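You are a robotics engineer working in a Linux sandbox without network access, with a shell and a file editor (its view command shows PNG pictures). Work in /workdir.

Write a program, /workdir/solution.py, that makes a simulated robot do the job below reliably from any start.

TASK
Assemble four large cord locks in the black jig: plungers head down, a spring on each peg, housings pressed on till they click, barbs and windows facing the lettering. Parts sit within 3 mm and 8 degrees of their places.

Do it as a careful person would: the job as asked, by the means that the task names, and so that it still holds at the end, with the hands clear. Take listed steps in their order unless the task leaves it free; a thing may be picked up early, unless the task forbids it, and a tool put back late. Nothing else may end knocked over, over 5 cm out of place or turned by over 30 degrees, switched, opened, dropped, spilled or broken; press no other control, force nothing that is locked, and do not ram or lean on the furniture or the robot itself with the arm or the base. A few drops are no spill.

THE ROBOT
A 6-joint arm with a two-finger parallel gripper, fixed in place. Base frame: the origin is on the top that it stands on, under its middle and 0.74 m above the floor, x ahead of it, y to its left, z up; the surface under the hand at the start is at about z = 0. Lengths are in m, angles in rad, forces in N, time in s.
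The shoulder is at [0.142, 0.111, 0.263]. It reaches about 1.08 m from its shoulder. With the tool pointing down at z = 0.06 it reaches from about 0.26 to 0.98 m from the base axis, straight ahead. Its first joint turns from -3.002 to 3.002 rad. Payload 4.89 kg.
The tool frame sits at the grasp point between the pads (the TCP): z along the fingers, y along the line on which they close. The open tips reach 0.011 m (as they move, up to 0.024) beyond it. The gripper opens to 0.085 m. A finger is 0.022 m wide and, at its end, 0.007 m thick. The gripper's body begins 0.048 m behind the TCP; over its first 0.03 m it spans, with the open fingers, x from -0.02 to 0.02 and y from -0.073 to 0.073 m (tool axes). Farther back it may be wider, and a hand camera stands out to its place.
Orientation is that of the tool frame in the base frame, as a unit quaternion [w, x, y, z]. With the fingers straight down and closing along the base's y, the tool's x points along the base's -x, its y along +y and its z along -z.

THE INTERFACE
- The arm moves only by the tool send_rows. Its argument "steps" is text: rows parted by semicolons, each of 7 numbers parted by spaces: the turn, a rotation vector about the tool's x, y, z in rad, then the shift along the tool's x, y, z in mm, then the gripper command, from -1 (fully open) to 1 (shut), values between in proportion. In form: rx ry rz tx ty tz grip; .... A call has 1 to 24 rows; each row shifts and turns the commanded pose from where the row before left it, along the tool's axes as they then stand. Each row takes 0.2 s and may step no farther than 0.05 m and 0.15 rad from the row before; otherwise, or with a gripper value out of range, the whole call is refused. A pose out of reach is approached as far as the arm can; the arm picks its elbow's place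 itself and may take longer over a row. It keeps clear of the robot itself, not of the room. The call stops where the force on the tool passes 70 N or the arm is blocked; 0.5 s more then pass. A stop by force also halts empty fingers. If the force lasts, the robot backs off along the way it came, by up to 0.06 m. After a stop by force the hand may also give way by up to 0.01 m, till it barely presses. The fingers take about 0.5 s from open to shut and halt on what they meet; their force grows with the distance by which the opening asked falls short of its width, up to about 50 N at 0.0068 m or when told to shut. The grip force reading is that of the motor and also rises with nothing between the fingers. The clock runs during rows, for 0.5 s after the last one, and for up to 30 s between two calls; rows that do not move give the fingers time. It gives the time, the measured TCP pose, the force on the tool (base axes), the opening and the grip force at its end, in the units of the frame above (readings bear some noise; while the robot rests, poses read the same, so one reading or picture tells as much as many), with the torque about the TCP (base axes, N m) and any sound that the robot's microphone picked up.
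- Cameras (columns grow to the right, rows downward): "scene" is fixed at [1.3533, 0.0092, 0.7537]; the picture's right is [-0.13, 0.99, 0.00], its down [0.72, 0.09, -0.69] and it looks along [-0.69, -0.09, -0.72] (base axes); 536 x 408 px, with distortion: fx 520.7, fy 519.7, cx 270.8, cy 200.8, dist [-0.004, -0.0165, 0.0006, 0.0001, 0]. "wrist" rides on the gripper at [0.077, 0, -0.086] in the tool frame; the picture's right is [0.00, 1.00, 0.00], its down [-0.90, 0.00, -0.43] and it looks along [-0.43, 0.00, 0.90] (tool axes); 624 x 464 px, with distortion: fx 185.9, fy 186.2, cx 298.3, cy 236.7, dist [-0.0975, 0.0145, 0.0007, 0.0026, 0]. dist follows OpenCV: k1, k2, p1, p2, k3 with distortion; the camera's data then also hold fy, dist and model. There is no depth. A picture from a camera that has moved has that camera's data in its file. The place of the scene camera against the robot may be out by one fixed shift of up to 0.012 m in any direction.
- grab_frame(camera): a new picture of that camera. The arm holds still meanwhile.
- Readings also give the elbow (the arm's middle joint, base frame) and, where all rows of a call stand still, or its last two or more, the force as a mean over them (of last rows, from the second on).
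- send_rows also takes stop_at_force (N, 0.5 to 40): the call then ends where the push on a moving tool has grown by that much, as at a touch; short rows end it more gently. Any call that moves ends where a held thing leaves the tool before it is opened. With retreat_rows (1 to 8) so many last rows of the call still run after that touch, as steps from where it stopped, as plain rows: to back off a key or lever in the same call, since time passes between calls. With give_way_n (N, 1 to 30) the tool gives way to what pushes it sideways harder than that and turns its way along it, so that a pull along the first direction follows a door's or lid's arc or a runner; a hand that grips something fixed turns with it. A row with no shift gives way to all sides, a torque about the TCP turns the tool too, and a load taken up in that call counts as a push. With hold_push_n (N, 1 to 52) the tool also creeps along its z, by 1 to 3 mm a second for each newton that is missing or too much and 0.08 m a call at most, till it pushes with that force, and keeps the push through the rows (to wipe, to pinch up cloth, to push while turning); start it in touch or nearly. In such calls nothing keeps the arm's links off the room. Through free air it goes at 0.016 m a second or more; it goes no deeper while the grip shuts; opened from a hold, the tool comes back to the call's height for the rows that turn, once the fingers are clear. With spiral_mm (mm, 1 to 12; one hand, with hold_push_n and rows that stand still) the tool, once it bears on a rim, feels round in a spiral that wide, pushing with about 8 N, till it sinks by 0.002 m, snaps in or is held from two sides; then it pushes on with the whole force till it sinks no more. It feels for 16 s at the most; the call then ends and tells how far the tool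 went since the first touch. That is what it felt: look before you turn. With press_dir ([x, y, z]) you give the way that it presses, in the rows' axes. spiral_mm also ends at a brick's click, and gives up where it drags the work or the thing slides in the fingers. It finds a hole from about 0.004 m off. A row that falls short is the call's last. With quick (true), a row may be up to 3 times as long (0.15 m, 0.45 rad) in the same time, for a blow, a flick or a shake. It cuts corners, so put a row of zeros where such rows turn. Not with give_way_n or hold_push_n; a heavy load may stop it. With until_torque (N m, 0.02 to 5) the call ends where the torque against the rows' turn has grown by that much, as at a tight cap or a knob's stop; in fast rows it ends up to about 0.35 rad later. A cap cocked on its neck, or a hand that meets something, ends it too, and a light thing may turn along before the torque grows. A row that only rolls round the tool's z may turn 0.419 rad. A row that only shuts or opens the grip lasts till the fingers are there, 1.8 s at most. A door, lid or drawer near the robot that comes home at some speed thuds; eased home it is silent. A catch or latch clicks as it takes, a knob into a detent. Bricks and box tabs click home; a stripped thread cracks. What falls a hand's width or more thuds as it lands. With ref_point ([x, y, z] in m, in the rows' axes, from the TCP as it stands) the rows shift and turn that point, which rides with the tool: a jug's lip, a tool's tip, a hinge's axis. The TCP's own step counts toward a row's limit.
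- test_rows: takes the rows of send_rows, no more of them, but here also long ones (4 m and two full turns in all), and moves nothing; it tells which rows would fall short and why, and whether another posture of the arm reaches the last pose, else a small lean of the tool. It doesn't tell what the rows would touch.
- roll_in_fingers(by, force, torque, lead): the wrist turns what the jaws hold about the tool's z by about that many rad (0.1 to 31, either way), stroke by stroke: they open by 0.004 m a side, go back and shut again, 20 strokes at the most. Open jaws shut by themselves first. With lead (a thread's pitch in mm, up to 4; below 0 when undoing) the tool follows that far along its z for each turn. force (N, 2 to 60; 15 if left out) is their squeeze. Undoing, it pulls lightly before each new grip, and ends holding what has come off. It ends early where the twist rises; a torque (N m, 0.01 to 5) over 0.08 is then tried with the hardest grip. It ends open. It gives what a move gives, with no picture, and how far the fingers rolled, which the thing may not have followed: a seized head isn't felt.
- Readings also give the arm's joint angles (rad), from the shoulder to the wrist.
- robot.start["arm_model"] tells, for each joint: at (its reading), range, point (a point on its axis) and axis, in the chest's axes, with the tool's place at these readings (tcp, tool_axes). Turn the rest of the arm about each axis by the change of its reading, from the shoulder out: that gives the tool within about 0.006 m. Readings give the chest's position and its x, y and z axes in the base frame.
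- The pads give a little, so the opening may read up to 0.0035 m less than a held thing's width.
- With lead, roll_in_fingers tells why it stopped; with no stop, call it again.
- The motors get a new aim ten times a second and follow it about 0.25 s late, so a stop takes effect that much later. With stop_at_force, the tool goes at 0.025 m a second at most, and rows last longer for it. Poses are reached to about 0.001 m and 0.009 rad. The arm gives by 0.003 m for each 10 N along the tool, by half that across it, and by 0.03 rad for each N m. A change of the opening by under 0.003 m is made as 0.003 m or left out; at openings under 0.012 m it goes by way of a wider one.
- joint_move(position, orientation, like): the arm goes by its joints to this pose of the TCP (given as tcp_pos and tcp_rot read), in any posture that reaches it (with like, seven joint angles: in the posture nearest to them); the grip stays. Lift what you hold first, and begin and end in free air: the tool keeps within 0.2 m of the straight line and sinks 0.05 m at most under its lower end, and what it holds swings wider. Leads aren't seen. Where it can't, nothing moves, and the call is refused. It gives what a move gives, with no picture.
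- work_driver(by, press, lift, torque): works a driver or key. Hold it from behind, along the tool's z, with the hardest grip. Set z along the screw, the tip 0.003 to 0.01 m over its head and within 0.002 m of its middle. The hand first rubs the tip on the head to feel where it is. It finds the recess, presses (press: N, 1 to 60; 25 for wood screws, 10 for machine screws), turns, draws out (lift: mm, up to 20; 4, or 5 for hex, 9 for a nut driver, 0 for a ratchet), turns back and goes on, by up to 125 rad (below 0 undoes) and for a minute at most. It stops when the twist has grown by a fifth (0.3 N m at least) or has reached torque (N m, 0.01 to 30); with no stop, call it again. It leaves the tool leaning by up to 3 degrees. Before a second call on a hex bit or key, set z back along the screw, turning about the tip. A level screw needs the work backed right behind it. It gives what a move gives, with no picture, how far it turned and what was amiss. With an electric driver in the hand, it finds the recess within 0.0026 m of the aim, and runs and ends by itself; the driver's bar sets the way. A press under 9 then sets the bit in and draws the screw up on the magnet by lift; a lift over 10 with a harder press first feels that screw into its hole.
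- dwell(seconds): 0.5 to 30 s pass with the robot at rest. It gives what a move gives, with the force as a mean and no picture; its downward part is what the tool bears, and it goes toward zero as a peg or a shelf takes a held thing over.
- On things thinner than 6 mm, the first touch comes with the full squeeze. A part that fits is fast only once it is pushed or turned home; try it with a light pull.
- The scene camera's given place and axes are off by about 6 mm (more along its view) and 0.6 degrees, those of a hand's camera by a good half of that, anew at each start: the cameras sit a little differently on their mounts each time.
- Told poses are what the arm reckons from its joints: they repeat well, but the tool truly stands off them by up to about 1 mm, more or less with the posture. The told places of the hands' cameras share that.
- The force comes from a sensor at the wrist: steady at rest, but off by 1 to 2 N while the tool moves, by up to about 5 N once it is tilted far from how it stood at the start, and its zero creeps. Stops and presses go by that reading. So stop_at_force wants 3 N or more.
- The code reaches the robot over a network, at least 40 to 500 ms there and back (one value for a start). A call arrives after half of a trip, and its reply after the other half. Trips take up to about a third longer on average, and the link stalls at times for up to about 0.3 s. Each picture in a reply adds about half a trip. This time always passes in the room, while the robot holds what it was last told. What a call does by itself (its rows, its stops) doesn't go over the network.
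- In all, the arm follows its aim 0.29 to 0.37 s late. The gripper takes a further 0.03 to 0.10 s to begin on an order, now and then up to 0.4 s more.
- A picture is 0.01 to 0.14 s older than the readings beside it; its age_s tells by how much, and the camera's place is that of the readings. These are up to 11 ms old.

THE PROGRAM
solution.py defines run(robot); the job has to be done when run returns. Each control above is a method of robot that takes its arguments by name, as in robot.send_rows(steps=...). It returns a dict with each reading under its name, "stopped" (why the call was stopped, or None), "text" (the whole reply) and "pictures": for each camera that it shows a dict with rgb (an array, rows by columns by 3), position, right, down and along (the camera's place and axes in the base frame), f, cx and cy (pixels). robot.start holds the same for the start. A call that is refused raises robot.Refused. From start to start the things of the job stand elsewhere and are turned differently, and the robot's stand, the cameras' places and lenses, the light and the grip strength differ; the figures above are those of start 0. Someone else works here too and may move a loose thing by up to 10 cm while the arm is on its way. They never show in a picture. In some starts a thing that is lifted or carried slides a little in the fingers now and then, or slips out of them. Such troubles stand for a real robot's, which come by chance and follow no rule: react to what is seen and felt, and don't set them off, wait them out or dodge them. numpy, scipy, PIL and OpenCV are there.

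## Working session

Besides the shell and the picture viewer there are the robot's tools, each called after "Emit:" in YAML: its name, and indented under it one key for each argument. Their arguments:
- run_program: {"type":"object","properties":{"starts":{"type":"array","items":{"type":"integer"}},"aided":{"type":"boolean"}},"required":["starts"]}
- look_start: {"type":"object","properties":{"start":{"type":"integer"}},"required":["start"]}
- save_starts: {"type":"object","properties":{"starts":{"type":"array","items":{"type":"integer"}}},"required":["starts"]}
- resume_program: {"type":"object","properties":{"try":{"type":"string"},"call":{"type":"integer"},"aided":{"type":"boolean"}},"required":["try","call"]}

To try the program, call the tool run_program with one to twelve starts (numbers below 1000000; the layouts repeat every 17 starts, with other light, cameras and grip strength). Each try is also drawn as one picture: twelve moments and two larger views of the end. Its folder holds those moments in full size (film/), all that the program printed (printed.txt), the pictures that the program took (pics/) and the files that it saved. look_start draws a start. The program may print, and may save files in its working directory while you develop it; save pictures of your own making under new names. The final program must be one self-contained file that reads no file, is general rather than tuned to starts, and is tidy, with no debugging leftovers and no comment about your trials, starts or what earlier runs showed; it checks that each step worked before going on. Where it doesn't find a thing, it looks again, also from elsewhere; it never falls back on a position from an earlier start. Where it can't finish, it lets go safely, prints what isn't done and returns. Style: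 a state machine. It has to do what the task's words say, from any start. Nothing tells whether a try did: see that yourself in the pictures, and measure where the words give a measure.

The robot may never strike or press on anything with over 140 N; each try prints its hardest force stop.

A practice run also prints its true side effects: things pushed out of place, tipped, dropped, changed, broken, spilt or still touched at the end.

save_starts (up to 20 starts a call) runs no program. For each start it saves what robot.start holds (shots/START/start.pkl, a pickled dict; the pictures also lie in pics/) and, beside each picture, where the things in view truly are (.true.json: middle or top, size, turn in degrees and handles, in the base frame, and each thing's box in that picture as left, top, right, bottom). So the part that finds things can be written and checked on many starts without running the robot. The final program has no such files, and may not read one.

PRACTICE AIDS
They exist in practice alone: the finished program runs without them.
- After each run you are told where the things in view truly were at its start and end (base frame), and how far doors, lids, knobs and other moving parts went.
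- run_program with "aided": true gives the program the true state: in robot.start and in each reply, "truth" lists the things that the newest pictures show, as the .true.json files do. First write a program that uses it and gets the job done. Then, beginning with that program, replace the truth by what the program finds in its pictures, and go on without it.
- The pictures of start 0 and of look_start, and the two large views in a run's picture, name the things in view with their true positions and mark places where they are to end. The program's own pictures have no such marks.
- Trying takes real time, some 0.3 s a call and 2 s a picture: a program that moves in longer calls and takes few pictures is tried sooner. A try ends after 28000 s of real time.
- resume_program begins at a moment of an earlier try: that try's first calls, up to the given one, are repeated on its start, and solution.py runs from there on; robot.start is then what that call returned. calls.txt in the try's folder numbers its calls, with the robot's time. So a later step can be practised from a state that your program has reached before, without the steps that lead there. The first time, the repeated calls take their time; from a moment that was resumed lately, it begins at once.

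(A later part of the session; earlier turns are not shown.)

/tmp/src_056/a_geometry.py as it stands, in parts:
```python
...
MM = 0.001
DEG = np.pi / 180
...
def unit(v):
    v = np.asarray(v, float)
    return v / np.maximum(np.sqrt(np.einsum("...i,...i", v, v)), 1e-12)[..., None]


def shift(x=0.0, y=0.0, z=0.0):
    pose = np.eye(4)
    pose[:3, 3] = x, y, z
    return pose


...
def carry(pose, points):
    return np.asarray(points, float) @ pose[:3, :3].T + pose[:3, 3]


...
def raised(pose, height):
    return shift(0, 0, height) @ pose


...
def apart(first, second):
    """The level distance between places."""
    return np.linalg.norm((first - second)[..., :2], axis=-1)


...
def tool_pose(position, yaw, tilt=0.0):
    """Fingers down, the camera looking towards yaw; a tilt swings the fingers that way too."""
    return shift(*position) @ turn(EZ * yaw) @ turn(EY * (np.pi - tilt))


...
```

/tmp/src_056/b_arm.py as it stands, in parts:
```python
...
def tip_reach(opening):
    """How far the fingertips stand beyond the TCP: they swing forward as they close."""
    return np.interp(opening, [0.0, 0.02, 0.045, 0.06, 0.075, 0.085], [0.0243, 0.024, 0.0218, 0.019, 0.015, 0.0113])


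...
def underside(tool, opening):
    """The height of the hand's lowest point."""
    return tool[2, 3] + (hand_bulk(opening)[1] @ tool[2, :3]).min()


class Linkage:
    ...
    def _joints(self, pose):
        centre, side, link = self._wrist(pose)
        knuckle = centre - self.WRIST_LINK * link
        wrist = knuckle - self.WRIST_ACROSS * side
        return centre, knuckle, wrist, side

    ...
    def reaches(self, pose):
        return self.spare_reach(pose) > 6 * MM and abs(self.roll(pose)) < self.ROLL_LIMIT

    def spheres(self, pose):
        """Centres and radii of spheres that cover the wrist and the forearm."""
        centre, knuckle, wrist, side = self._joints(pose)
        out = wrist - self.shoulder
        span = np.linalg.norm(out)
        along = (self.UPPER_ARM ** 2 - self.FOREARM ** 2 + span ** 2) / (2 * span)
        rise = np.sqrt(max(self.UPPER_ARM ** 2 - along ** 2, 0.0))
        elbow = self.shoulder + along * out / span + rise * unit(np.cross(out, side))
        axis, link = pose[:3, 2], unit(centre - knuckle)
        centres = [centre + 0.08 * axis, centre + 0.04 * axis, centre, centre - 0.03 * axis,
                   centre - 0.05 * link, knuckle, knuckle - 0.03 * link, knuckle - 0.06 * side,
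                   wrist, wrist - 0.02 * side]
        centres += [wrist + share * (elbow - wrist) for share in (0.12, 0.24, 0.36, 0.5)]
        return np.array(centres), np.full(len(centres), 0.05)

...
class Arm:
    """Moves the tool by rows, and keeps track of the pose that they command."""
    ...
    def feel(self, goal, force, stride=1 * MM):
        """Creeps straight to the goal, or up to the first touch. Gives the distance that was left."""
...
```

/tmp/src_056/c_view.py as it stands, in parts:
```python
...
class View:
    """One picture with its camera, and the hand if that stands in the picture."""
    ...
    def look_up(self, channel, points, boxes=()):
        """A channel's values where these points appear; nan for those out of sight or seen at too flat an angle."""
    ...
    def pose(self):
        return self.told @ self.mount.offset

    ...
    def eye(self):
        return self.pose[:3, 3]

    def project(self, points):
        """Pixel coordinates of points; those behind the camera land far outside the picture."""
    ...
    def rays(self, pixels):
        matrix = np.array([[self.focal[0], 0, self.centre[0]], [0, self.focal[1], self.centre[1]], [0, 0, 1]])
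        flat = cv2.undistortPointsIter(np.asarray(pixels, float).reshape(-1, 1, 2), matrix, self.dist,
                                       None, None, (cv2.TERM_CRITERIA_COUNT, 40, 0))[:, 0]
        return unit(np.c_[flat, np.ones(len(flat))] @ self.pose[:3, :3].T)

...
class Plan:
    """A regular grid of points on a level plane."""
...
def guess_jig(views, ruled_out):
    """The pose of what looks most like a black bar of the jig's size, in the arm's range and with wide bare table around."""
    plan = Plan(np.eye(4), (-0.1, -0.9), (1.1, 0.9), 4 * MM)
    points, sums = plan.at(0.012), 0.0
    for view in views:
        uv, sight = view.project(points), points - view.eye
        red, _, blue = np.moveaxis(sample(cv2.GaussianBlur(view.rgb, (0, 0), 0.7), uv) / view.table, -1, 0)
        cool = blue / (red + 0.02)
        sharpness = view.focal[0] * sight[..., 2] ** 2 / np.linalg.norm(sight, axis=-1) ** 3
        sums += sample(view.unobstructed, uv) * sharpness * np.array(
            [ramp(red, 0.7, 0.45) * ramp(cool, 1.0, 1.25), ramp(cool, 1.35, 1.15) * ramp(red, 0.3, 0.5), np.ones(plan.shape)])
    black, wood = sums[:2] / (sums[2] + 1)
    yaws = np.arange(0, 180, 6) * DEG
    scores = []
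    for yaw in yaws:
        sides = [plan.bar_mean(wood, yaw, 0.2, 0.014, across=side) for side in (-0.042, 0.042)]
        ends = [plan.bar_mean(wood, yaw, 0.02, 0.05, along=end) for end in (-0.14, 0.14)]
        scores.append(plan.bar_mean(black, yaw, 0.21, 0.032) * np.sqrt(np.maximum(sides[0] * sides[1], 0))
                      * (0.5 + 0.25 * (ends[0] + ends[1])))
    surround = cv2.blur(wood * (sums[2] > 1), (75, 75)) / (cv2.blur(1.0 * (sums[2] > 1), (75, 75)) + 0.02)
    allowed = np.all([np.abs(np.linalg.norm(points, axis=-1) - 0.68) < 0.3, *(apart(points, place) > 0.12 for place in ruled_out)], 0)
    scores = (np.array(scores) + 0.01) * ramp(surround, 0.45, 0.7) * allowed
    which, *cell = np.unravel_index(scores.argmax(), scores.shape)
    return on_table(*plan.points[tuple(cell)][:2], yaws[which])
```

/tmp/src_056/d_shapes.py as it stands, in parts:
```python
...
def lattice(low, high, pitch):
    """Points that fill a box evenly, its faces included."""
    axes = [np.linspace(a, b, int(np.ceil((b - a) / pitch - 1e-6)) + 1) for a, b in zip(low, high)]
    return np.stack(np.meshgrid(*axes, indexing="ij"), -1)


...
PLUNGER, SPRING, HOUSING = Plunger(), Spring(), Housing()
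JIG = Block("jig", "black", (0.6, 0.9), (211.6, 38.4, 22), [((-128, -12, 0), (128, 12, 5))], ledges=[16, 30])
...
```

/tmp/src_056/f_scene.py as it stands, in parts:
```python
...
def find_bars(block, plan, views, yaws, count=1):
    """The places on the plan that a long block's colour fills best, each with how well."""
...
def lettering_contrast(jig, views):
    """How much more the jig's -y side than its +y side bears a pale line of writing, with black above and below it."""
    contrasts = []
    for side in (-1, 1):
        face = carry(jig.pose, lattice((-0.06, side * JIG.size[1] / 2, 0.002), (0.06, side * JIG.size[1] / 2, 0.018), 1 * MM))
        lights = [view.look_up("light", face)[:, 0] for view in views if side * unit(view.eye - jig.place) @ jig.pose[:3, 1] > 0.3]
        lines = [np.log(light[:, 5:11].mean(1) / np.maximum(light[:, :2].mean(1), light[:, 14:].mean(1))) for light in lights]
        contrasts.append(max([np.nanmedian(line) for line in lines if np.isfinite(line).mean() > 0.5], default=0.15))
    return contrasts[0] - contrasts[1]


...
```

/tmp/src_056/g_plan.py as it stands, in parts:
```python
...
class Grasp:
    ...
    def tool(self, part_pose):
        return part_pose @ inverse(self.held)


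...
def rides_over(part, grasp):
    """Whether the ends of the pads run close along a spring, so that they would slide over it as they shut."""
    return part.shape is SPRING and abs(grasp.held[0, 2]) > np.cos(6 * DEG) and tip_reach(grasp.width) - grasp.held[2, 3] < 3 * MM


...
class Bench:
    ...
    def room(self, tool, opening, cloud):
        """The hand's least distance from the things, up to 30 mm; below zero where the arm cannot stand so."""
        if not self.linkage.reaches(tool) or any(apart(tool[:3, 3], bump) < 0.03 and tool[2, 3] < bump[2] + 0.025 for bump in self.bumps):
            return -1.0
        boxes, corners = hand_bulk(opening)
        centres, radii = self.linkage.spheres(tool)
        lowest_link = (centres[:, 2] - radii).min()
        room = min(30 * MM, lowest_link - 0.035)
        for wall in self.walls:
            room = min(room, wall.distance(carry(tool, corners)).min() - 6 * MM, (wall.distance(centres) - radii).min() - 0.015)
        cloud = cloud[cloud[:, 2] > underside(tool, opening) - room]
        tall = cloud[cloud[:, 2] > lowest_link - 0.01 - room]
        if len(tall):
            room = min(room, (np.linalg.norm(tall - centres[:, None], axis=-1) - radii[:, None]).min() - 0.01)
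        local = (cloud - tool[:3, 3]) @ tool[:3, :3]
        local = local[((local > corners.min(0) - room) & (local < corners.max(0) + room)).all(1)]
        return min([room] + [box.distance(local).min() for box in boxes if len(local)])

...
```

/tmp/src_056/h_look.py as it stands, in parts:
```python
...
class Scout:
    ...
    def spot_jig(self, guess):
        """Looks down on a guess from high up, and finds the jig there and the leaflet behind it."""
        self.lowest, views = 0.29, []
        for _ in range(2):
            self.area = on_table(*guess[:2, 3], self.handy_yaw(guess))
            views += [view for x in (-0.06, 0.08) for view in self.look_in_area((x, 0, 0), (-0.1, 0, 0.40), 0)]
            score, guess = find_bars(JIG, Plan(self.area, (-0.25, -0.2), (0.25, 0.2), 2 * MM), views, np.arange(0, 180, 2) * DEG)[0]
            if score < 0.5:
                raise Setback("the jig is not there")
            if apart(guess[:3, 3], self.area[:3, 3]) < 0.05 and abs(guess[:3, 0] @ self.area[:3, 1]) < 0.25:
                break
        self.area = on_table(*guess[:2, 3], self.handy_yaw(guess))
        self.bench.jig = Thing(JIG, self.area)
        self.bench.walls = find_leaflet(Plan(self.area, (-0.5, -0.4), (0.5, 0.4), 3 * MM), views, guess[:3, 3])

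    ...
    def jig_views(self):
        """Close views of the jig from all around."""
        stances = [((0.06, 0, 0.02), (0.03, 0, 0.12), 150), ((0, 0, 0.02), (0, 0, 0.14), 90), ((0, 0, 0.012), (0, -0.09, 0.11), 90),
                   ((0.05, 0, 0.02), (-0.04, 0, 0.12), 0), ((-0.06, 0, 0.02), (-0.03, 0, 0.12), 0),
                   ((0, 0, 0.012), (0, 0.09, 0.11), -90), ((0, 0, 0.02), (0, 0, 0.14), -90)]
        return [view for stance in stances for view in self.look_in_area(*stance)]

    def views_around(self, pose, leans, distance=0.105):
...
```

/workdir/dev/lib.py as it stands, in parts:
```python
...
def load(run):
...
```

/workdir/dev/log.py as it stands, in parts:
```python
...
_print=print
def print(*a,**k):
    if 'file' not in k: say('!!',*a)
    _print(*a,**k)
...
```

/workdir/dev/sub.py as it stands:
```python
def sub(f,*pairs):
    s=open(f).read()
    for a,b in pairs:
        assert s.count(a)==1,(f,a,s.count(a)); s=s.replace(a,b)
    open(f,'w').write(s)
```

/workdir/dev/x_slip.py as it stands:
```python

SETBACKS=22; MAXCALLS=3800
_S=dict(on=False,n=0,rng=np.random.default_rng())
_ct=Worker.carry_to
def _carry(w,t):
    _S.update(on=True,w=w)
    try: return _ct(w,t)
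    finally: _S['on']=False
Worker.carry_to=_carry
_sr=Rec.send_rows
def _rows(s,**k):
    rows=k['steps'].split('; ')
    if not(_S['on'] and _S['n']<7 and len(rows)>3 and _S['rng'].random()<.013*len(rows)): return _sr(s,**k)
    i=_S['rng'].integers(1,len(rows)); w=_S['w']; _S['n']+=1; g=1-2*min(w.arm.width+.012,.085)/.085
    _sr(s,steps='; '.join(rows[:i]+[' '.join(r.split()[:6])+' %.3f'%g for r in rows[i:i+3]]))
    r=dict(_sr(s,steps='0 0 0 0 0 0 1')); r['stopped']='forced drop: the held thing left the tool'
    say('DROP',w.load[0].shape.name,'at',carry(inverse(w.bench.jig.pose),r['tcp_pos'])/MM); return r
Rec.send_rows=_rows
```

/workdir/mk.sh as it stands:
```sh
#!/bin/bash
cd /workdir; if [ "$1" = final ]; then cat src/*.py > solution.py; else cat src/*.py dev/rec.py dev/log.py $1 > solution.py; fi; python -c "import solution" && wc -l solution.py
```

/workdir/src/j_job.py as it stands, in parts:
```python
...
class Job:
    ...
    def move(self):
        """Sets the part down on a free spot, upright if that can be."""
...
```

Emit:
resume_program:
  try: "057_start208"
  call: 356
  aided: true

```text
start 208: the program ran to its end; ended at 860 s after 1 calls; force stops 0; side effects: none; picture: runs/059_start208/film.png
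truly, at the start (base frame, m): large lock plunger middle [0.909, -0.07, 0.012], turned 88.0 degrees; large lock plunger middle [0.716, -0.286, 0.012], turned 129.0 degrees; large lock spring middle [0.715, -0.069, 0.023], turned 173.0 degrees; large lock plunger middle [0.496, -0.241, 0.012], turned 127.0 degrees; large lock plunger middle [0.521, -0.316, 0.012], turned 35.0 degrees; large lock spring middle [0.639, -0.059, 0.023], turned 173.0 degrees; large lock housing middle [0.748, -0.381, 0.007], turned 31.0 degrees; large lock housing middle [0.69, -0.373, 0.007], turned -43.0 degrees; large lock housing middle [0.536, -0.069, 0.007], turned -151.0 degrees; large lock housing middle [0.847, -0.362, 0.007], turned -23.0 degrees; white cord tip middle [0.263, -0.264, 0.006], turned 180.0 degrees; red cord tip middle [0.308, -0.264, 0.006], turned -180.0 degrees; white cord tip middle [0.222, -0.264, 0.006], turned -180.0 degrees; red cord tip middle [0.349, -0.264, 0.006], turned 180.0 degrees; blue cord tip middle [0.176, -0.264, 0.006], turned 180.0 degrees; yellow cord tip middle [0.394, -0.264, 0.006], turned -180.0 degrees
truly, at the end (base frame, m): large lock plunger middle [0.909, -0.07, 0.012], turned 88.0 degrees; large lock spring middle [0.752, -0.074, 0.023], turned 173.0 degrees; large lock plunger middle [0.628, -0.145, 0.003], turned 60.0 degrees; large lock spring middle [0.715, -0.069, 0.023], turned 173.0 degrees; large lock plunger middle [0.496, -0.241, 0.012], turned 127.0 degrees; large lock spring middle [0.677, -0.064, 0.023], turned 173.0 degrees; large lock plunger middle [0.767, -0.24, 0.025], turned -62.0 degrees; large lock spring middle [0.639, -0.059, 0.023], turned 173.0 degrees; large lock housing middle [0.748, -0.381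, 0.007], turned 31.0 degrees; large lock housing middle [0.69, -0.373, 0.007], turned -43.0 degrees; large lock housing middle [0.536, -0.069, 0.007], turned -151.0 degrees; large lock housing middle [0.847, -0.362, 0.007], turned -23.0 degrees; housing rack middle [0.702, -0.335, 0.011], turned 180.0 degrees; plunger rack middle [0.808, -0.15, 0.007], turned 180.0 degrees; spring rack middle [0.696, -0.066, 0.011], turned 173.0 degrees; leaflet middle [0.713, -0.519, 0.133], turned 180.0 degrees
t: 859.0
tcp_pos: [0.7548, -0.2482, 0.0647]
tcp_rot: [-0.11, 0.858, 0.218, 0.452]
contact_force: [-0.4, 0.8, -1.9]
moment: [0.05, -0.17, -0.06]
gripper_width: 0.044
grasp_force: 0.2
joint angles: [-0.799, 0.932, 0.0, 1.754, 3.072, 0.658, 2.035]
elbow: [0.3031, -0.2401, 0.5171]
joints allow a turn about the tool's z of: [1.047, -5.061]
the forearm leant on something, up to 79 N
chest position: [0.0002, -0.0002, 0.263]
chest axes: [[1.0, 0.0, 0.0], [0.0, 1.0, 0.0], [0.0, 0.0, 1.0]]
hardest press of base, trunk or arm so far: 77 N
stops so far: 1
stopped in row 18: the arm was blocked (forearm on something outside); the commanded pose is now the measured one
[[ 0.637 -0.311  0.157]
 [ 0.608 -0.326  0.179]
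 [ 0.579 -0.342  0.202]
 [ 0.557 -0.353  0.219]
 [ 0.546 -0.308  0.183]
 [ 0.514 -0.275  0.164]
 [ 0.495 -0.255  0.153]
 [ 0.471 -0.317  0.164]
 [ 0.423 -0.364  0.164]
 [ 0.409 -0.378  0.164]
 [ 0.408 -0.349  0.207]
 [ 0.394 -0.334  0.249]
 [ 0.379 -0.32   0.291]
 [ 0.362 -0.303  0.34 ]]
[754.8 -248.2 64.7 | 29.0 -55.4 179.2]
```

View /workdir/runs/059_start208/peek.png

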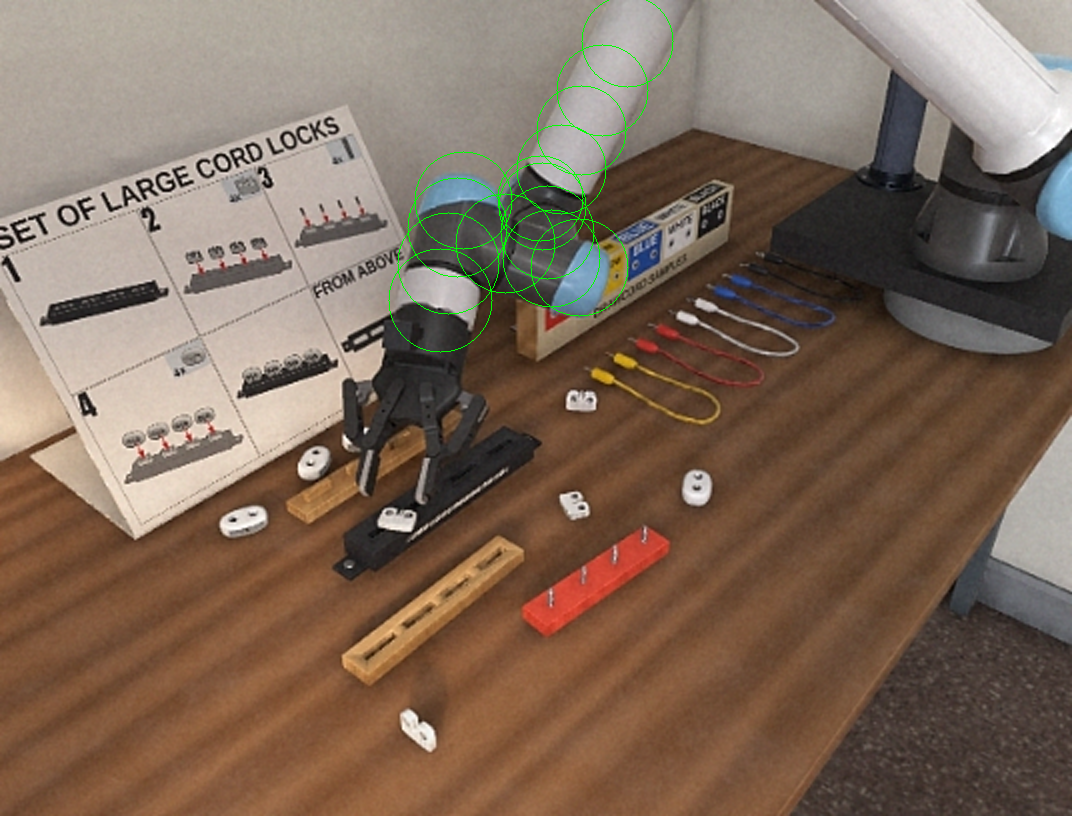

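```bash
cd /workdir && python - <<'EOF'
import json,glob,collections
seen={}
for f in sorted(glob.glob('shots/*/pics/*.true.json')+glob.glob('shots/*/*.true.json')):
    d=json.load(open(f)); d=d if isinstance(d,list) else d.get('things',d)
    for t in d: seen.setdefault(t['name'],t)
for k,t in seen.items(): print(k,{a:b for a,b in t.items() if a in('size','centre','top')})
EOF
grep -rh "leant\|blocked" runs/0[3-5]*/log.txt | cut -c1-140 | sort | uniq -c | sort -rn | head -20; grep -l blocked runs/0[3-5]*/log.txt
```

```text
large lock plunger {'centre': [0.851, -0.18, 0.012], 'size': [0.032, 0.006, 0.025]}
large lock housing {'centre': [0.769, 0.043, 0.007], 'size': [0.043, 0.014, 0.028]}
yellow cord tip {'centre': [0.484, -0.164, 0.006], 'size': [0.012, 0.012, 0.042]}
spring rack {'centre': [0.609, -0.077, 0.011], 'size': [0.15, 0.03, 0.021]}
yellow drawcord {'centre': [0.464, -0.077, 0.003]}
red cord tip {'centre': [0.398, -0.164, 0.006], 'size': [0.012, 0.012, 0.042]}
housing rack {'centre': [0.751, -0.235, 0.011], 'size': [0.21, 0.03, 0.021]}
red drawcord {'centre': [0.377, -0.077, 0.003]}
large lock spring {'centre': [0.774, -0.027, 0.023], 'size': [0.005, 0.004, 0.018]}
leaflet {'centre': [0.713, -0.519, 0.133], 'size': [0.42, 0.193, 0.265]}
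white cord tip {'centre': [0.263, -0.264, 0.006], 'size': [0.012, 0.012, 0.042]}
blue cord tip {'centre': [0.226, -0.164, 0.006], 'size': [0.012, 0.012, 0.042]}
white drawcord {'centre': [0.243, -0.178, 0.003]}
plunger rack {'centre': [0.84, -0.062, 0.007], 'size': [0.184, 0.03, 0.014]}
      1  356  859    STOP stopped in row 18: the arm was blocked (forearm on something outside); the commanded pose is now the measured one [] w 44.
      1  128 1731 !! y -25 D 145 left 41.2 room 25.5 [-79.9  -25.   -92.54] h 42 F [ 2.6  1.7 -2.9] stopped in row 24: the arm was blocked (forearm 
      1  128 1731    STOP stopped in row 24: the arm was blocked (forearm on something outside); the commanded pose is now the measured one [] w 55.
      1  123 1720 !! y -25 D 115 left 42.3 room 11.4 [-64.44 -20.19 -71.58] h 48 F [ 2.3  2.3 -3.2] stopped in row 22: the arm was blocked (forearm 
      1  123 1720    STOP stopped in row 22: the arm was blocked (forearm on something outside); the commanded pose is now the measured one [] w 55.
      1  113 1700 !! y -15 D 145 left 40.9 room 23.4 [-79.39 -13.31 -90.89] h 44 F [ 2.4  1.5 -3.1] stopped in row 24: the arm was blocked (forearm 
      1  113 1700    STOP stopped in row 24: the arm was blocked (forearm on something outside); the commanded pose is now the measured one [] w 55.
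      1  108 1685    STOP stopped in row 13: the arm was blocked (forearm on something outside); the commanded pose is now the measured one [] w 55.
      1   98 1664    STOP stopped in row 13: the arm was blocked (forearm on something outside); the commanded pose is now the measured one [] w 55.
      1   92 1656 !! y 25 D 145 left 25.0 room 9.7 [ -64.96   19.78 -100.99] h 44 F [ 2.3  1.7 -2.8] stopped in row 13: the arm was blocked (forearm
      1   92 1656    STOP stopped in row 13: the arm was blocked (forearm on something outside); the commanded pose is now the measured one [] w 55.
      1   82 1634 !! y 25 D 130 left 22.0 room 2.4 [-57.12  18.16 -85.4 ] h 44 F [ 2.5  1.8 -2.9] stopped in row 13: the arm was blocked (forearm on
      1   82 1634    STOP stopped in row 13: the arm was blocked (forearm on something outside); the commanded pose is now the measured one [] w 55.
      1   70 1600    STOP stopped in row 12: the arm was blocked (forearm on something outside); the commanded pose is now the measured one [] w 55.
      1   49 1562 !! y 0 D 175 left 32.3 room 30.4 [ -85.72    4.17 -114.18] h 44 F [ 1.7  1.9 -2.6] stopped in row 2: the arm was blocked (forearm 
      1   49 1562    STOP stopped in row 2: the arm was blocked (forearm on something outside); the commanded pose is now the measured one [] w 55.1
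      1   43 1549 !! y 0 D 160 left 22.9 room 12.6 [ -68.57    9.61 -106.12] h 44 F [ 2.6  2.  -2.8] stopped in row 11: the arm was blocked (forearm
      1   43 1549    STOP stopped in row 11: the arm was blocked (forearm on something outside); the commanded pose is now the measured one [] w 55.
runs/050_start121/log.txt
runs/051_start121/log.txt
runs/057_start208/log.txt
```

```bash
cd /workdir && ls runs/059_start208/pics | head; python - <<'EOF'
import json,glob,numpy as np,cv2,solution as S
f=sorted(glob.glob('runs/059_start208/pics/*scene.json'))[-1]; p=json.load(open(f)); p['rgb']=cv2.imread(f[:-5]+'.png')[...,::-1]
v=S.View(p)
def ground(uv): r=v.rays([uv])[0]; return v.eye-r*v.eye[2]/r[2]
for base,top in (((728/2,240/2),(732/2,184/2)),((537/2,359/2),(532/2,292/2))):
    g=ground(base); zs=np.arange(0,.2,.001); uv=v.project(g+np.outer(zs,S.EZ)); i=np.linalg.norm(uv-top,axis=1).argmin(); print(g,zs[i],uv[i]*2)
im=cv2.imread('runs/057_start208/film/'+sorted(__import__('os').listdir('runs/057_start208/film'))[0]); print(im.shape)
cv2.imwrite('/tmp/m.png',cv2.resize(im[60:220,220:420],None,fx=5,fy=5,interpolation=cv2.INTER_CUBIC))
EOF
```

```text
404_scene.json
404_scene.png
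[ 0.06 -0.33  0.  ] 0.083 [734.36 184.17]
[ 0.47 -0.33  0.  ] 0.08700000000000001 [536.8  292.28]
(400, 640, 3)
```

```bash
cd /workdir && cat > dev/x_peek.py <<'EOF'


def run(robot):
    arm=Arm(robot); L=arm.linkage; np.set_printoptions(precision=3,suppress=True)
    arm.move(raised(arm.aim,.12))
    def pose_for(wxy,wz,yaw,tilt):
        t=tool_pose((wxy[0]+.33,wxy[1]+.12,.2),yaw*DEG,tilt*DEG)
        for _ in range(30): t=shift(*(np.r_[wxy,wz]-L._joints(t)[2])*.7)@t
        return t
    for wxy,yaw,tilt in (((.42,-.35),29,75),((.42,-.31),29,75),((.42,-.28),29,75),((.42,-.26),29,75),((.42,-.39),29,75),((.49,-.35),29,75),((.52,-.33),29,75),((.40,.05),75,80),((.40,.05),50,80),((.55,.05),60,80)):
        t=pose_for(wxy,.24,yaw,tilt); arm.move(raised(arm.aim,0),t,rest=2)
        d=min(underside(t,.044)-.035,.2); left=arm.feel(raised(t,-d),6,stride=3*MM)
        c,k,w,_=L._joints(arm.pose); txt=[l for l in arm.reading['text'].split('\n') if 'leant' in l or 'stopped' in l]
        _print(wxy,yaw,tilt,'left %.0f'%(left/MM),'wrist',w,'knuckle',k,'low sphere %.3f'%L.spheres(arm.pose)[0][:,2].min(),'hand %.3f'%underside(arm.pose,.044),[x[:75] for x in txt])
        arm.move(t)
EOF
./mk.sh dev/x_peek.py
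```

```text
2558 solution.py
```

Emit:
resume_program:
  try: "057_start208"
  call: 356
  aided: true

```text
start 208: the program crashed; ended at 878 s after 5 calls; force stops 0; side effects: none; picture: runs/060_start208/film.png
truly, at the start (base frame, m): large lock plunger middle [0.909, -0.07, 0.012], turned 88.0 degrees; large lock plunger middle [0.716, -0.286, 0.012], turned 129.0 degrees; large lock spring middle [0.715, -0.069, 0.023], turned 173.0 degrees; large lock plunger middle [0.496, -0.241, 0.012], turned 127.0 degrees; large lock plunger middle [0.521, -0.316, 0.012], turned 35.0 degrees; large lock spring middle [0.639, -0.059, 0.023], turned 173.0 degrees; large lock housing middle [0.748, -0.381, 0.007], turned 31.0 degrees; large lock housing middle [0.69, -0.373, 0.007], turned -43.0 degrees; large lock housing middle [0.536, -0.069, 0.007], turned -151.0 degrees; large lock housing middle [0.847, -0.362, 0.007], turned -23.0 degrees; white cord tip middle [0.263, -0.264, 0.006], turned 180.0 degrees; red cord tip middle [0.308, -0.264, 0.006], turned -180.0 degrees; white cord tip middle [0.222, -0.264, 0.006], turned -180.0 degrees; red cord tip middle [0.349, -0.264, 0.006], turned 180.0 degrees; blue cord tip middle [0.176, -0.264, 0.006], turned 180.0 degrees; yellow cord tip middle [0.394, -0.264, 0.006], turned -180.0 degrees
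truly, at the end (base frame, m): large lock plunger middle [0.909, -0.07, 0.012], turned 88.0 degrees; large lock spring middle [0.752, -0.074, 0.023], turned 173.0 degrees; large lock plunger middle [0.628, -0.145, 0.003], turned 60.0 degrees; large lock spring middle [0.715, -0.069, 0.023], turned 173.0 degrees; large lock plunger middle [0.496, -0.241, 0.012], turned 127.0 degrees; large lock plunger middle [0.767, -0.24, 0.025], turned -62.0 degrees; large lock spring middle [0.639, -0.059, 0.023], turned 173.0 degrees; large lock housing middle [0.748, -0.381, 0.007], turned 31.0 degrees; large lock housing middle [0.69, -0.373, 0.007], turned -43.0 degrees; large lock housing middle [0.536, -0.069, 0.007], turned -151.0 degrees; large lock housing middle [0.847, -0.362, 0.007], turned -23.0 degrees; plunger rack middle [0.808, -0.15, 0.007], turned 180.0 degrees; spring rack middle [0.696, -0.066, 0.011], turned 173.0 degrees; housing rack middle [0.702, -0.335, 0.011], turned 180.0 degrees; leaflet middle [0.713, -0.519, 0.133], turned 180.0 degrees; yellow cord tip middle [0.435, -0.264, 0.006], turned 180.0 degrees
Traceback (most recent call last):
  File "solution.py", line 2555, in run
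    d=min(underside(t,.044)-.035,.2); left=arm.feel(raised(t,-d),6,stride=3*MM)
                                           ~~~~~~~~^^^^^^^^^^^^^^^^^^^^^^^^^^^^
  File "solution.py", line 2499, in g
    r=f(self,*a,**k)
  File "solution.py", line 308, in feel
    if self.follow([nudge(start, step * (k + 1) / count) for k in range(count)], stop_at_force=force):
       ~~~~~~~~~~~^^^^^^^^^^^^^^^^^^^^^^^^^^^^^^^^^^^^^^^^^^^^^^^^^^^^^^^^^^^^^^^^^^^^^^^^^^^^^^^^^^^
  File "solution.py", line 2500, in g
    if after: after(self,r,*a,**k)
              ~~~~~^^^^^^^^^^^^^^^
  File "solution.py", line 2531, in <lambda>
    _wrap(Arm,'follow',after=lambda a,r,*x,**k:say('   STOP',a.reading['stopped'],[l for l in a.reading['text'].split('\n') if 'reach' in l],'w %.1f'%(a.width/MM),a.reading.get('heard')) if not r and ('stop_at_force' not in k or 'force on the tool chang' not in str(a.reading['stopped'])) else (say('   heard',a.reading['heard']) if a.reading.get('heard') else 0))
                                               ~~~^^^^^^^^^^^^^^^^^^^^^^^^^^^^^^^^^^^^^^^^^^^^^^^^^^^^^^^^^^^^^^^^^^^^^^^^^^^^^^^^^^^^^^^^^^^^^^^^^^^^^^^^^^^^^^^^^^^^^^^^^^^^^^^^^^^^^^^^
  File "solution.py", line 2504, in say
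    def say(*a): print('%4d %4.0f'%(G['R'].calls,G['R'].last['t']),*a,file=G['log'],flush=True)
                                    ~^^^^^
KeyError: 'R'
```

```bash
cd /workdir && sed -i 's/^def run(robot):/def say(*a): pass\ndef run(robot):/' dev/x_peek.py && ./mk.sh dev/x_peek.py
```

```text
2559 solution.py
```

Emit:
resume_program:
  try: "057_start208"
  call: 356
  aided: true

```text
start 208: the program ran to its end; ended at 1031 s after 48 calls; force stops 0; side effects: none; picture: runs/061_start208/film.png
truly, at the start (base frame, m): large lock plunger middle [0.909, -0.07, 0.012], turned 88.0 degrees; large lock plunger middle [0.716, -0.286, 0.012], turned 129.0 degrees; large lock spring middle [0.715, -0.069, 0.023], turned 173.0 degrees; large lock plunger middle [0.496, -0.241, 0.012], turned 127.0 degrees; large lock plunger middle [0.521, -0.316, 0.012], turned 35.0 degrees; large lock spring middle [0.639, -0.059, 0.023], turned 173.0 degrees; large lock housing middle [0.748, -0.381, 0.007], turned 31.0 degrees; large lock housing middle [0.69, -0.373, 0.007], turned -43.0 degrees; large lock housing middle [0.536, -0.069, 0.007], turned -151.0 degrees; large lock housing middle [0.847, -0.362, 0.007], turned -23.0 degrees; white cord tip middle [0.263, -0.264, 0.006], turned 180.0 degrees; red cord tip middle [0.308, -0.264, 0.006], turned -180.0 degrees; white cord tip middle [0.222, -0.264, 0.006], turned -180.0 degrees; red cord tip middle [0.349, -0.264, 0.006], turned 180.0 degrees; blue cord tip middle [0.176, -0.264, 0.006], turned 180.0 degrees; yellow cord tip middle [0.394, -0.264, 0.006], turned -180.0 degrees
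truly, at the end (base frame, m): large lock plunger middle [0.909, -0.07, 0.012], turned 88.0 degrees; large lock plunger middle [0.628, -0.145, 0.003], turned 60.0 degrees; large lock spring middle [0.715, -0.069, 0.023], turned 173.0 degrees; large lock plunger middle [0.496, -0.241, 0.012], turned 127.0 degrees; large lock plunger middle [0.767, -0.24, 0.025], turned -62.0 degrees; large lock spring middle [0.639, -0.059, 0.023], turned 173.0 degrees; large lock housing middle [0.748, -0.381, 0.007], turned 31.0 degrees; large lock housing middle [0.69, -0.373, 0.007], turned -43.0 degrees; large lock housing middle [0.536, -0.069, 0.007], turned -151.0 degrees; large lock housing middle [0.847, -0.362, 0.007], turned -23.0 degrees
(0.42, -0.35) 29 75 left 50 wrist [ 0.42  -0.349  0.153] knuckle [ 0.51  -0.259  0.153] low sphere 0.132 hand 0.085 ['the forearm leant on something, up to 75 N', 'stopped in row 9: the arm was blocked (forearm on something outside); the c']
(0.42, -0.31) 29 75 left 60 wrist [ 0.421 -0.305  0.156] knuckle [ 0.505 -0.209  0.156] low sphere 0.132 hand 0.094 ['the forearm leant on something, up to 77 N', 'stopped in row 11: the arm was blocked (forearm on something outside); the ']
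(0.42, -0.28) 29 75 left 0 wrist [ 0.421 -0.28   0.093] knuckle [ 0.5   -0.181  0.093] low sphere 0.068 hand 0.035 []
(0.42, -0.26) 29 75 left 0 wrist [ 0.421 -0.26   0.091] knuckle [ 0.497 -0.158  0.091] low sphere 0.066 hand 0.035 []
(0.42, -0.39) 29 75 left 49 wrist [ 0.421 -0.395  0.16 ] knuckle [ 0.516 -0.311  0.16 ] low sphere 0.141 hand 0.083 ['the forearm leant on something, up to 78 N', 'stopped in row 13: the arm was blocked (forearm on something outside); the ']
(0.49, -0.35) 29 75 left 39 wrist [ 0.496 -0.351  0.13 ] knuckle [ 0.577 -0.253  0.13 ] low sphere 0.106 hand 0.073 ['the forearm leant on something, up to 78 N', 'stopped in row 17: the arm was blocked (forearm on something outside); the ']
(0.52, -0.33) 29 75 left 0 wrist [ 0.52  -0.33   0.091] knuckle [ 0.596 -0.228  0.091] low sphere 0.066 hand 0.035 []
(0.4, 0.05) 75 80 left 0 wrist [0.401 0.049 0.07 ] knuckle [0.385 0.175 0.07 ] low sphere 0.043 hand 0.034 []
(0.4, 0.05) 50 80 left 5 wrist [0.4   0.05  0.069] knuckle [0.384 0.176 0.069] low sphere 0.040 hand 0.040 ['the forearm leant on something, up to 73 N', 'stopped in row 11: the arm was blocked (forearm on something outside); the ']
(0.55, 0.05) 60 80 left 0 wrist [0.55  0.05  0.068] knuckle [0.539 0.176 0.068] low sphere 0.040 hand 0.037 ['the forearm leant on something, up to 38 N']
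```

```bash
cd /workdir; cat dev/t_mc.py; ls dev/bench_*; ./mk.sh >/dev/null; mkdir -p /tmp/old && cp solution.py /tmp/old/solution.py
python - <<'EOF'
exec(open('dev/sub.py').read())
sub('src/b_arm.py',("for share in (0.12, 0.24, 0.36, 0.5)]","for share in (-0.09, 0.12, 0.24, 0.36, 0.5)]"))
sub('src/g_plan.py',("room = min(30 * MM, lowest_link - 0.035)","room = min(30 * MM, lowest_link - 0.02)"))
EOF
./mk.sh
```

```text
import os; os.environ['OMP_NUM_THREADS']=os.environ['OPENBLAS_NUM_THREADS']='1'
exec(open('/workdir/dev/lib.py').read())
from multiprocessing import Pool
cv2.setNumThreads(1)
N=int(sys.argv[1])
def bench_of(run):
    f='/workdir/dev/bench_%s.pkl'%run
    if not os.path.exists(f):
        d=load(run); sc=scout(d); b=sc.bench; g=groups(d)
        k=[k for k in g if k.startswith('calibrate')][0]; V=[x['view'] for x in g[k]][:-7]
        sc.map_table(V)
        pickle.dump(dict(d={k:d[k] for k in('start','area','jig','walls')},clutter=b.clutter,spots=b.spots,bulk=b.bulk_map[1],racks=[(r.shape.name,r.pose) for r in b.racks]),open(f,'wb'))
    c=pickle.load(open(f,'rb')); c['d']['m']=Mount(); sc=scout(c['d']); b=sc.bench
    b.clutter,b.spots,b.bulk_map=c['clutter'],c['spots'],(sc.table_plan(3*MM),c['bulk'])
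    b.racks=[Thing({x.name:x for x in(SPRING_RACK,PLUNGER_RACK,HOUSING_RACK)}[n],p) for n,p in c['racks']]
    return sc,None
def work(run):
    sc,V=bench_of(run); b=sc.bench; rng=np.random.default_rng(int(run[-3:])); out=[]
    front=np.sign((b.jig.place-b.walls[0].pose[:3,3])@b.jig.pose[:3,1]) if b.walls else 1
    while len(out)<N:
        shape=[PLUNGER,HOUSING,HOUSING,SPRING][rng.integers(4)]
        for l in b.locks:
            l.parts=[]
            for s in ORDER[:ORDER.index(shape)]: l.parts.append(Thing(s,b.seat(l,s)))
        rests=shape.upright()+shape.flat()+([shape.upright()[0]@turn(EX*np.pi)] if shape is HOUSING else [])
        i=rng.integers(len(rests))
        xy=carry(b.jig.pose,(rng.uniform(-.27,.27),front*rng.uniform(-.2,.2),0))
        p=Thing(shape,on_table(*xy[:2],rng.uniform(-np.pi,np.pi))@rests[i],.8,.8)
        P=p.points()
        if any(w.distance(P).min()<0 for w in b.walls) or any(x.distance(P).min()<0 for x in b.boxes()) or b.bulk_distance(P).min()<3*MM: continue
        if cKDTree(b.clutter[:,:2]).query(P[:,:2])[0].min()<2*MM: continue
        b.loose=[p]; t=time.process_time(); pose=p.pose.copy()
        how='fit' if b.plan_fitting(p,b.seat(b.locks[1],shape)) else None
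        if not how:
            pl=b.plan_move(p); how=pl and ('up' if Thing(shape,pl[1]).upright else 'move')
        if not how and hasattr(b,'plan_drag'): how=b.plan_drag(p) and 'drag'
        near=dict(wall=min(w.distance(P).min() for w in b.walls),bulk=b.bulk_distance(P).min(),block=min(x.distance(P).min() for x in b.boxes()),clut=cKDTree(b.clutter[:,:2]).query(P[:,:2])[0].min(),reach=b.linkage.spare_reach(tool_pose(p.place+EZ*.02,0)))
        out.append((run,shape.name,i,pose,how,time.process_time()-t,near))
    return out
def redo(run):
    sc,V=bench_of(run); b=sc.bench; out=[]
    for r in pickle.load(open('/tmp/mc0.pkl','rb')):
        if r[0]!=run or r[4]: continue
        shape={x.name:x for x in ORDER}[r[1]]
        for l in b.locks:
            l.parts=[]
            for s in ORDER[:ORDER.index(shape)]: l.parts.append(Thing(s,b.seat(l,s)))
        p=Thing(shape,r[3].copy(),.8,.8); b.loose=[p]; how=''; t=time.process_time()
        for k in range(4):
            if b.plan_fitting(p,b.seat(b.locks[1],shape)) or b.plan_move(p): how+='move'; break
            pl=b.plan_drag(p)
            if not pl: how=None if not how else how+'STUCK'; break
            e=carry(pl[0],[[x,0,tip_reach(0)] for x in(-.011,.011)]); assert abs(e[:,2].min()-p.points()[:,2].max())<.0012
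            how+='drag '; p.pose=shift(*pl[1])@p.pose
        out.append((*r[:4],how,time.process_time()-t,r[6]))
    return out
if N==0: work=redo
if __name__=='__main__':
    R=sum(Pool(2,maxtasksperchild=1).map(work,sys.argv[2:],1),[]); pickle.dump(R,open('/tmp/mc.pkl','wb'))
    from collections import Counter
    for key in sorted({(r[1],r[2]) for r in R}): print(key,dict(Counter(r[4] for r in R if (r[1],r[2])==key)),'t max %.1f'%max(r[5] for r in R if (r[1],r[2])==key))
    for r in R:
        if not r[4]: print(r[0][-3:],r[1],r[2],np.round(r[3][:2,3]/MM).astype(int),'yaw %.0f'%(heading(r[3])/DEG),{k:round(v/MM) for k,v in r[6].items() if v<.08})
dev/bench_039_start100.pkl
dev/bench_039_start102.pkl
dev/bench_039_start103.pkl
dev/bench_039_start104.pkl
dev/bench_039_start105.pkl
dev/bench_039_start106.pkl
dev/bench_039_start107.pkl
dev/bench_039_start108.pkl
2543 solution.py
```

```bash
cd /workdir && timeout 570 python dev/t_mc.py 30 039_start100 039_start102 039_start103 039_start104 039_start105 039_start106 039_start107 039_start108 2>&1 | tail -30
```

```text
('housing', np.int64(0)) {'drag': 1, 'fit': 22, 'up': 7} t max 7.8
('housing', np.int64(1)) {'up': 18, 'move': 18} t max 6.2
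('housing', np.int64(2)) {'drag': 2, 'move': 11, 'up': 15} t max 24.3
('housing', np.int64(3)) {'move': 29, 'drag': 3} t max 60.7
('plunger', np.int64(0)) {'fit': 6, 'up': 4, 'move': 1} t max 9.8
('plunger', np.int64(1)) {'move': 9, 'up': 10, 'drag': 1} t max 2.1
('plunger', np.int64(2)) {'move': 17, 'up': 6, 'drag': 1} t max 2.5
('spring', np.int64(0)) {'up': 7, 'fit': 15, None: 1} t max 37.4
('spring', np.int64(1)) {'move': 14, 'up': 5, 'drag': 1} t max 13.9
('spring', np.int64(2)) {'move': 9, 'up': 7} t max 4.2
107 spring 0 [ 621 -123] yaw 112 {'block': 1}
```

```bash
cd /workdir && python - <<'EOF'
exec(open('dev/sub.py').read())
sub('src/c_view.py',("""    allowed = np.all([np.abs(np.linalg.norm(points, axis=-1) - 0.68) < 0.3, *(apart(points, place) > 0.12 for place in ruled_out)], 0)
""","""    in_range = np.abs(np.linalg.norm(points, axis=-1) - 0.68) < 0.3
    allowed = np.all([in_range, *(apart(points, place) > 0.12 for place in ruled_out)], 0)
"""))
sub('src/f_scene.py',("""        face = carry(jig.pose, lattice((-0.06, side * JIG.size[1] / 2, 0.002), (0.06, side * JIG.size[1] / 2, 0.018), 1 * MM))
        lights = [view.look_up("light", face)[:, 0] for view in views if side * unit(view.eye - jig.place) @ jig.pose[:3, 1] > 0.3]
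""","""        face = carry(jig.pose @ shift(y=side * JIG.size[1] / 2), lattice((-0.06, 0, 0.002), (0.06, 0, 0.018), 1 * MM))
        facing = [view for view in views if side * unit(view.eye - jig.place) @ jig.pose[:3, 1] > 0.3]
        lights = [view.look_up("light", face)[:, 0] for view in facing]
"""))
sub('src/g_plan.py',("""        if not self.linkage.reaches(tool) or any(apart(tool[:3, 3], bump) < 0.03 and tool[2, 3] < bump[2] + 0.025 for bump in self.bumps):
""","""        shunned = any(apart(tool[:3, 3], bump) < 0.03 and tool[2, 3] < bump[2] + 0.025 for bump in self.bumps)
        if shunned or not self.linkage.reaches(tool):
"""),
("""    return part.shape is SPRING and abs(grasp.held[0, 2]) > np.cos(6 * DEG) and tip_reach(grasp.width) - grasp.held[2, 3] < 3 * MM
""","""    parallel, depth = abs(grasp.held[0, 2]) > np.cos(6 * DEG), tip_reach(grasp.width) - grasp.held[2, 3]
    return part.shape is SPRING and parallel and depth < 3 * MM
"""))
sub('src/h_look.py',("""            score, guess = find_bars(JIG, Plan(self.area, (-0.25, -0.2), (0.25, 0.2), 2 * MM), views, np.arange(0, 180, 2) * DEG)[0]
""","""            plan = Plan(self.area, (-0.25, -0.2), (0.25, 0.2), 2 * MM)
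            score, guess = find_bars(JIG, plan, views, np.arange(0, 180, 2) * DEG)[0]
"""),
("""        stances = [((0.06, 0, 0.02), (0.03, 0, 0.12), 150), ((0, 0, 0.02), (0, 0, 0.14), 90), ((0, 0, 0.012), (0, -0.09, 0.11), 90),
                   ((0.05, 0, 0.02), (-0.04, 0, 0.12), 0), ((-0.06, 0, 0.02), (-0.03, 0, 0.12), 0),
                   ((0, 0, 0.012), (0, 0.09, 0.11), -90), ((0, 0, 0.02), (0, 0, 0.14), -90)]
""","""        stances = [((0.06, 0, 0.02), (0.03, 0, 0.12), 150),
                   ((0, 0, 0.02), (0, 0, 0.14), 90), ((0, 0, 0.012), (0, -0.09, 0.11), 90),
                   ((0.05, 0, 0.02), (-0.04, 0, 0.12), 0), ((-0.06, 0, 0.02), (-0.03, 0, 0.12), 0),
                   ((0, 0, 0.012), (0, 0.09, 0.11), -90), ((0, 0, 0.02), (0, 0, 0.14), -90)]
"""))
EOF
awk '{ if (length($0)>130) print FILENAME": "FNR": "length($0) }' src/*.py; ./mk.sh dev/x_slip.py
```

```text
2567 solution.py
```

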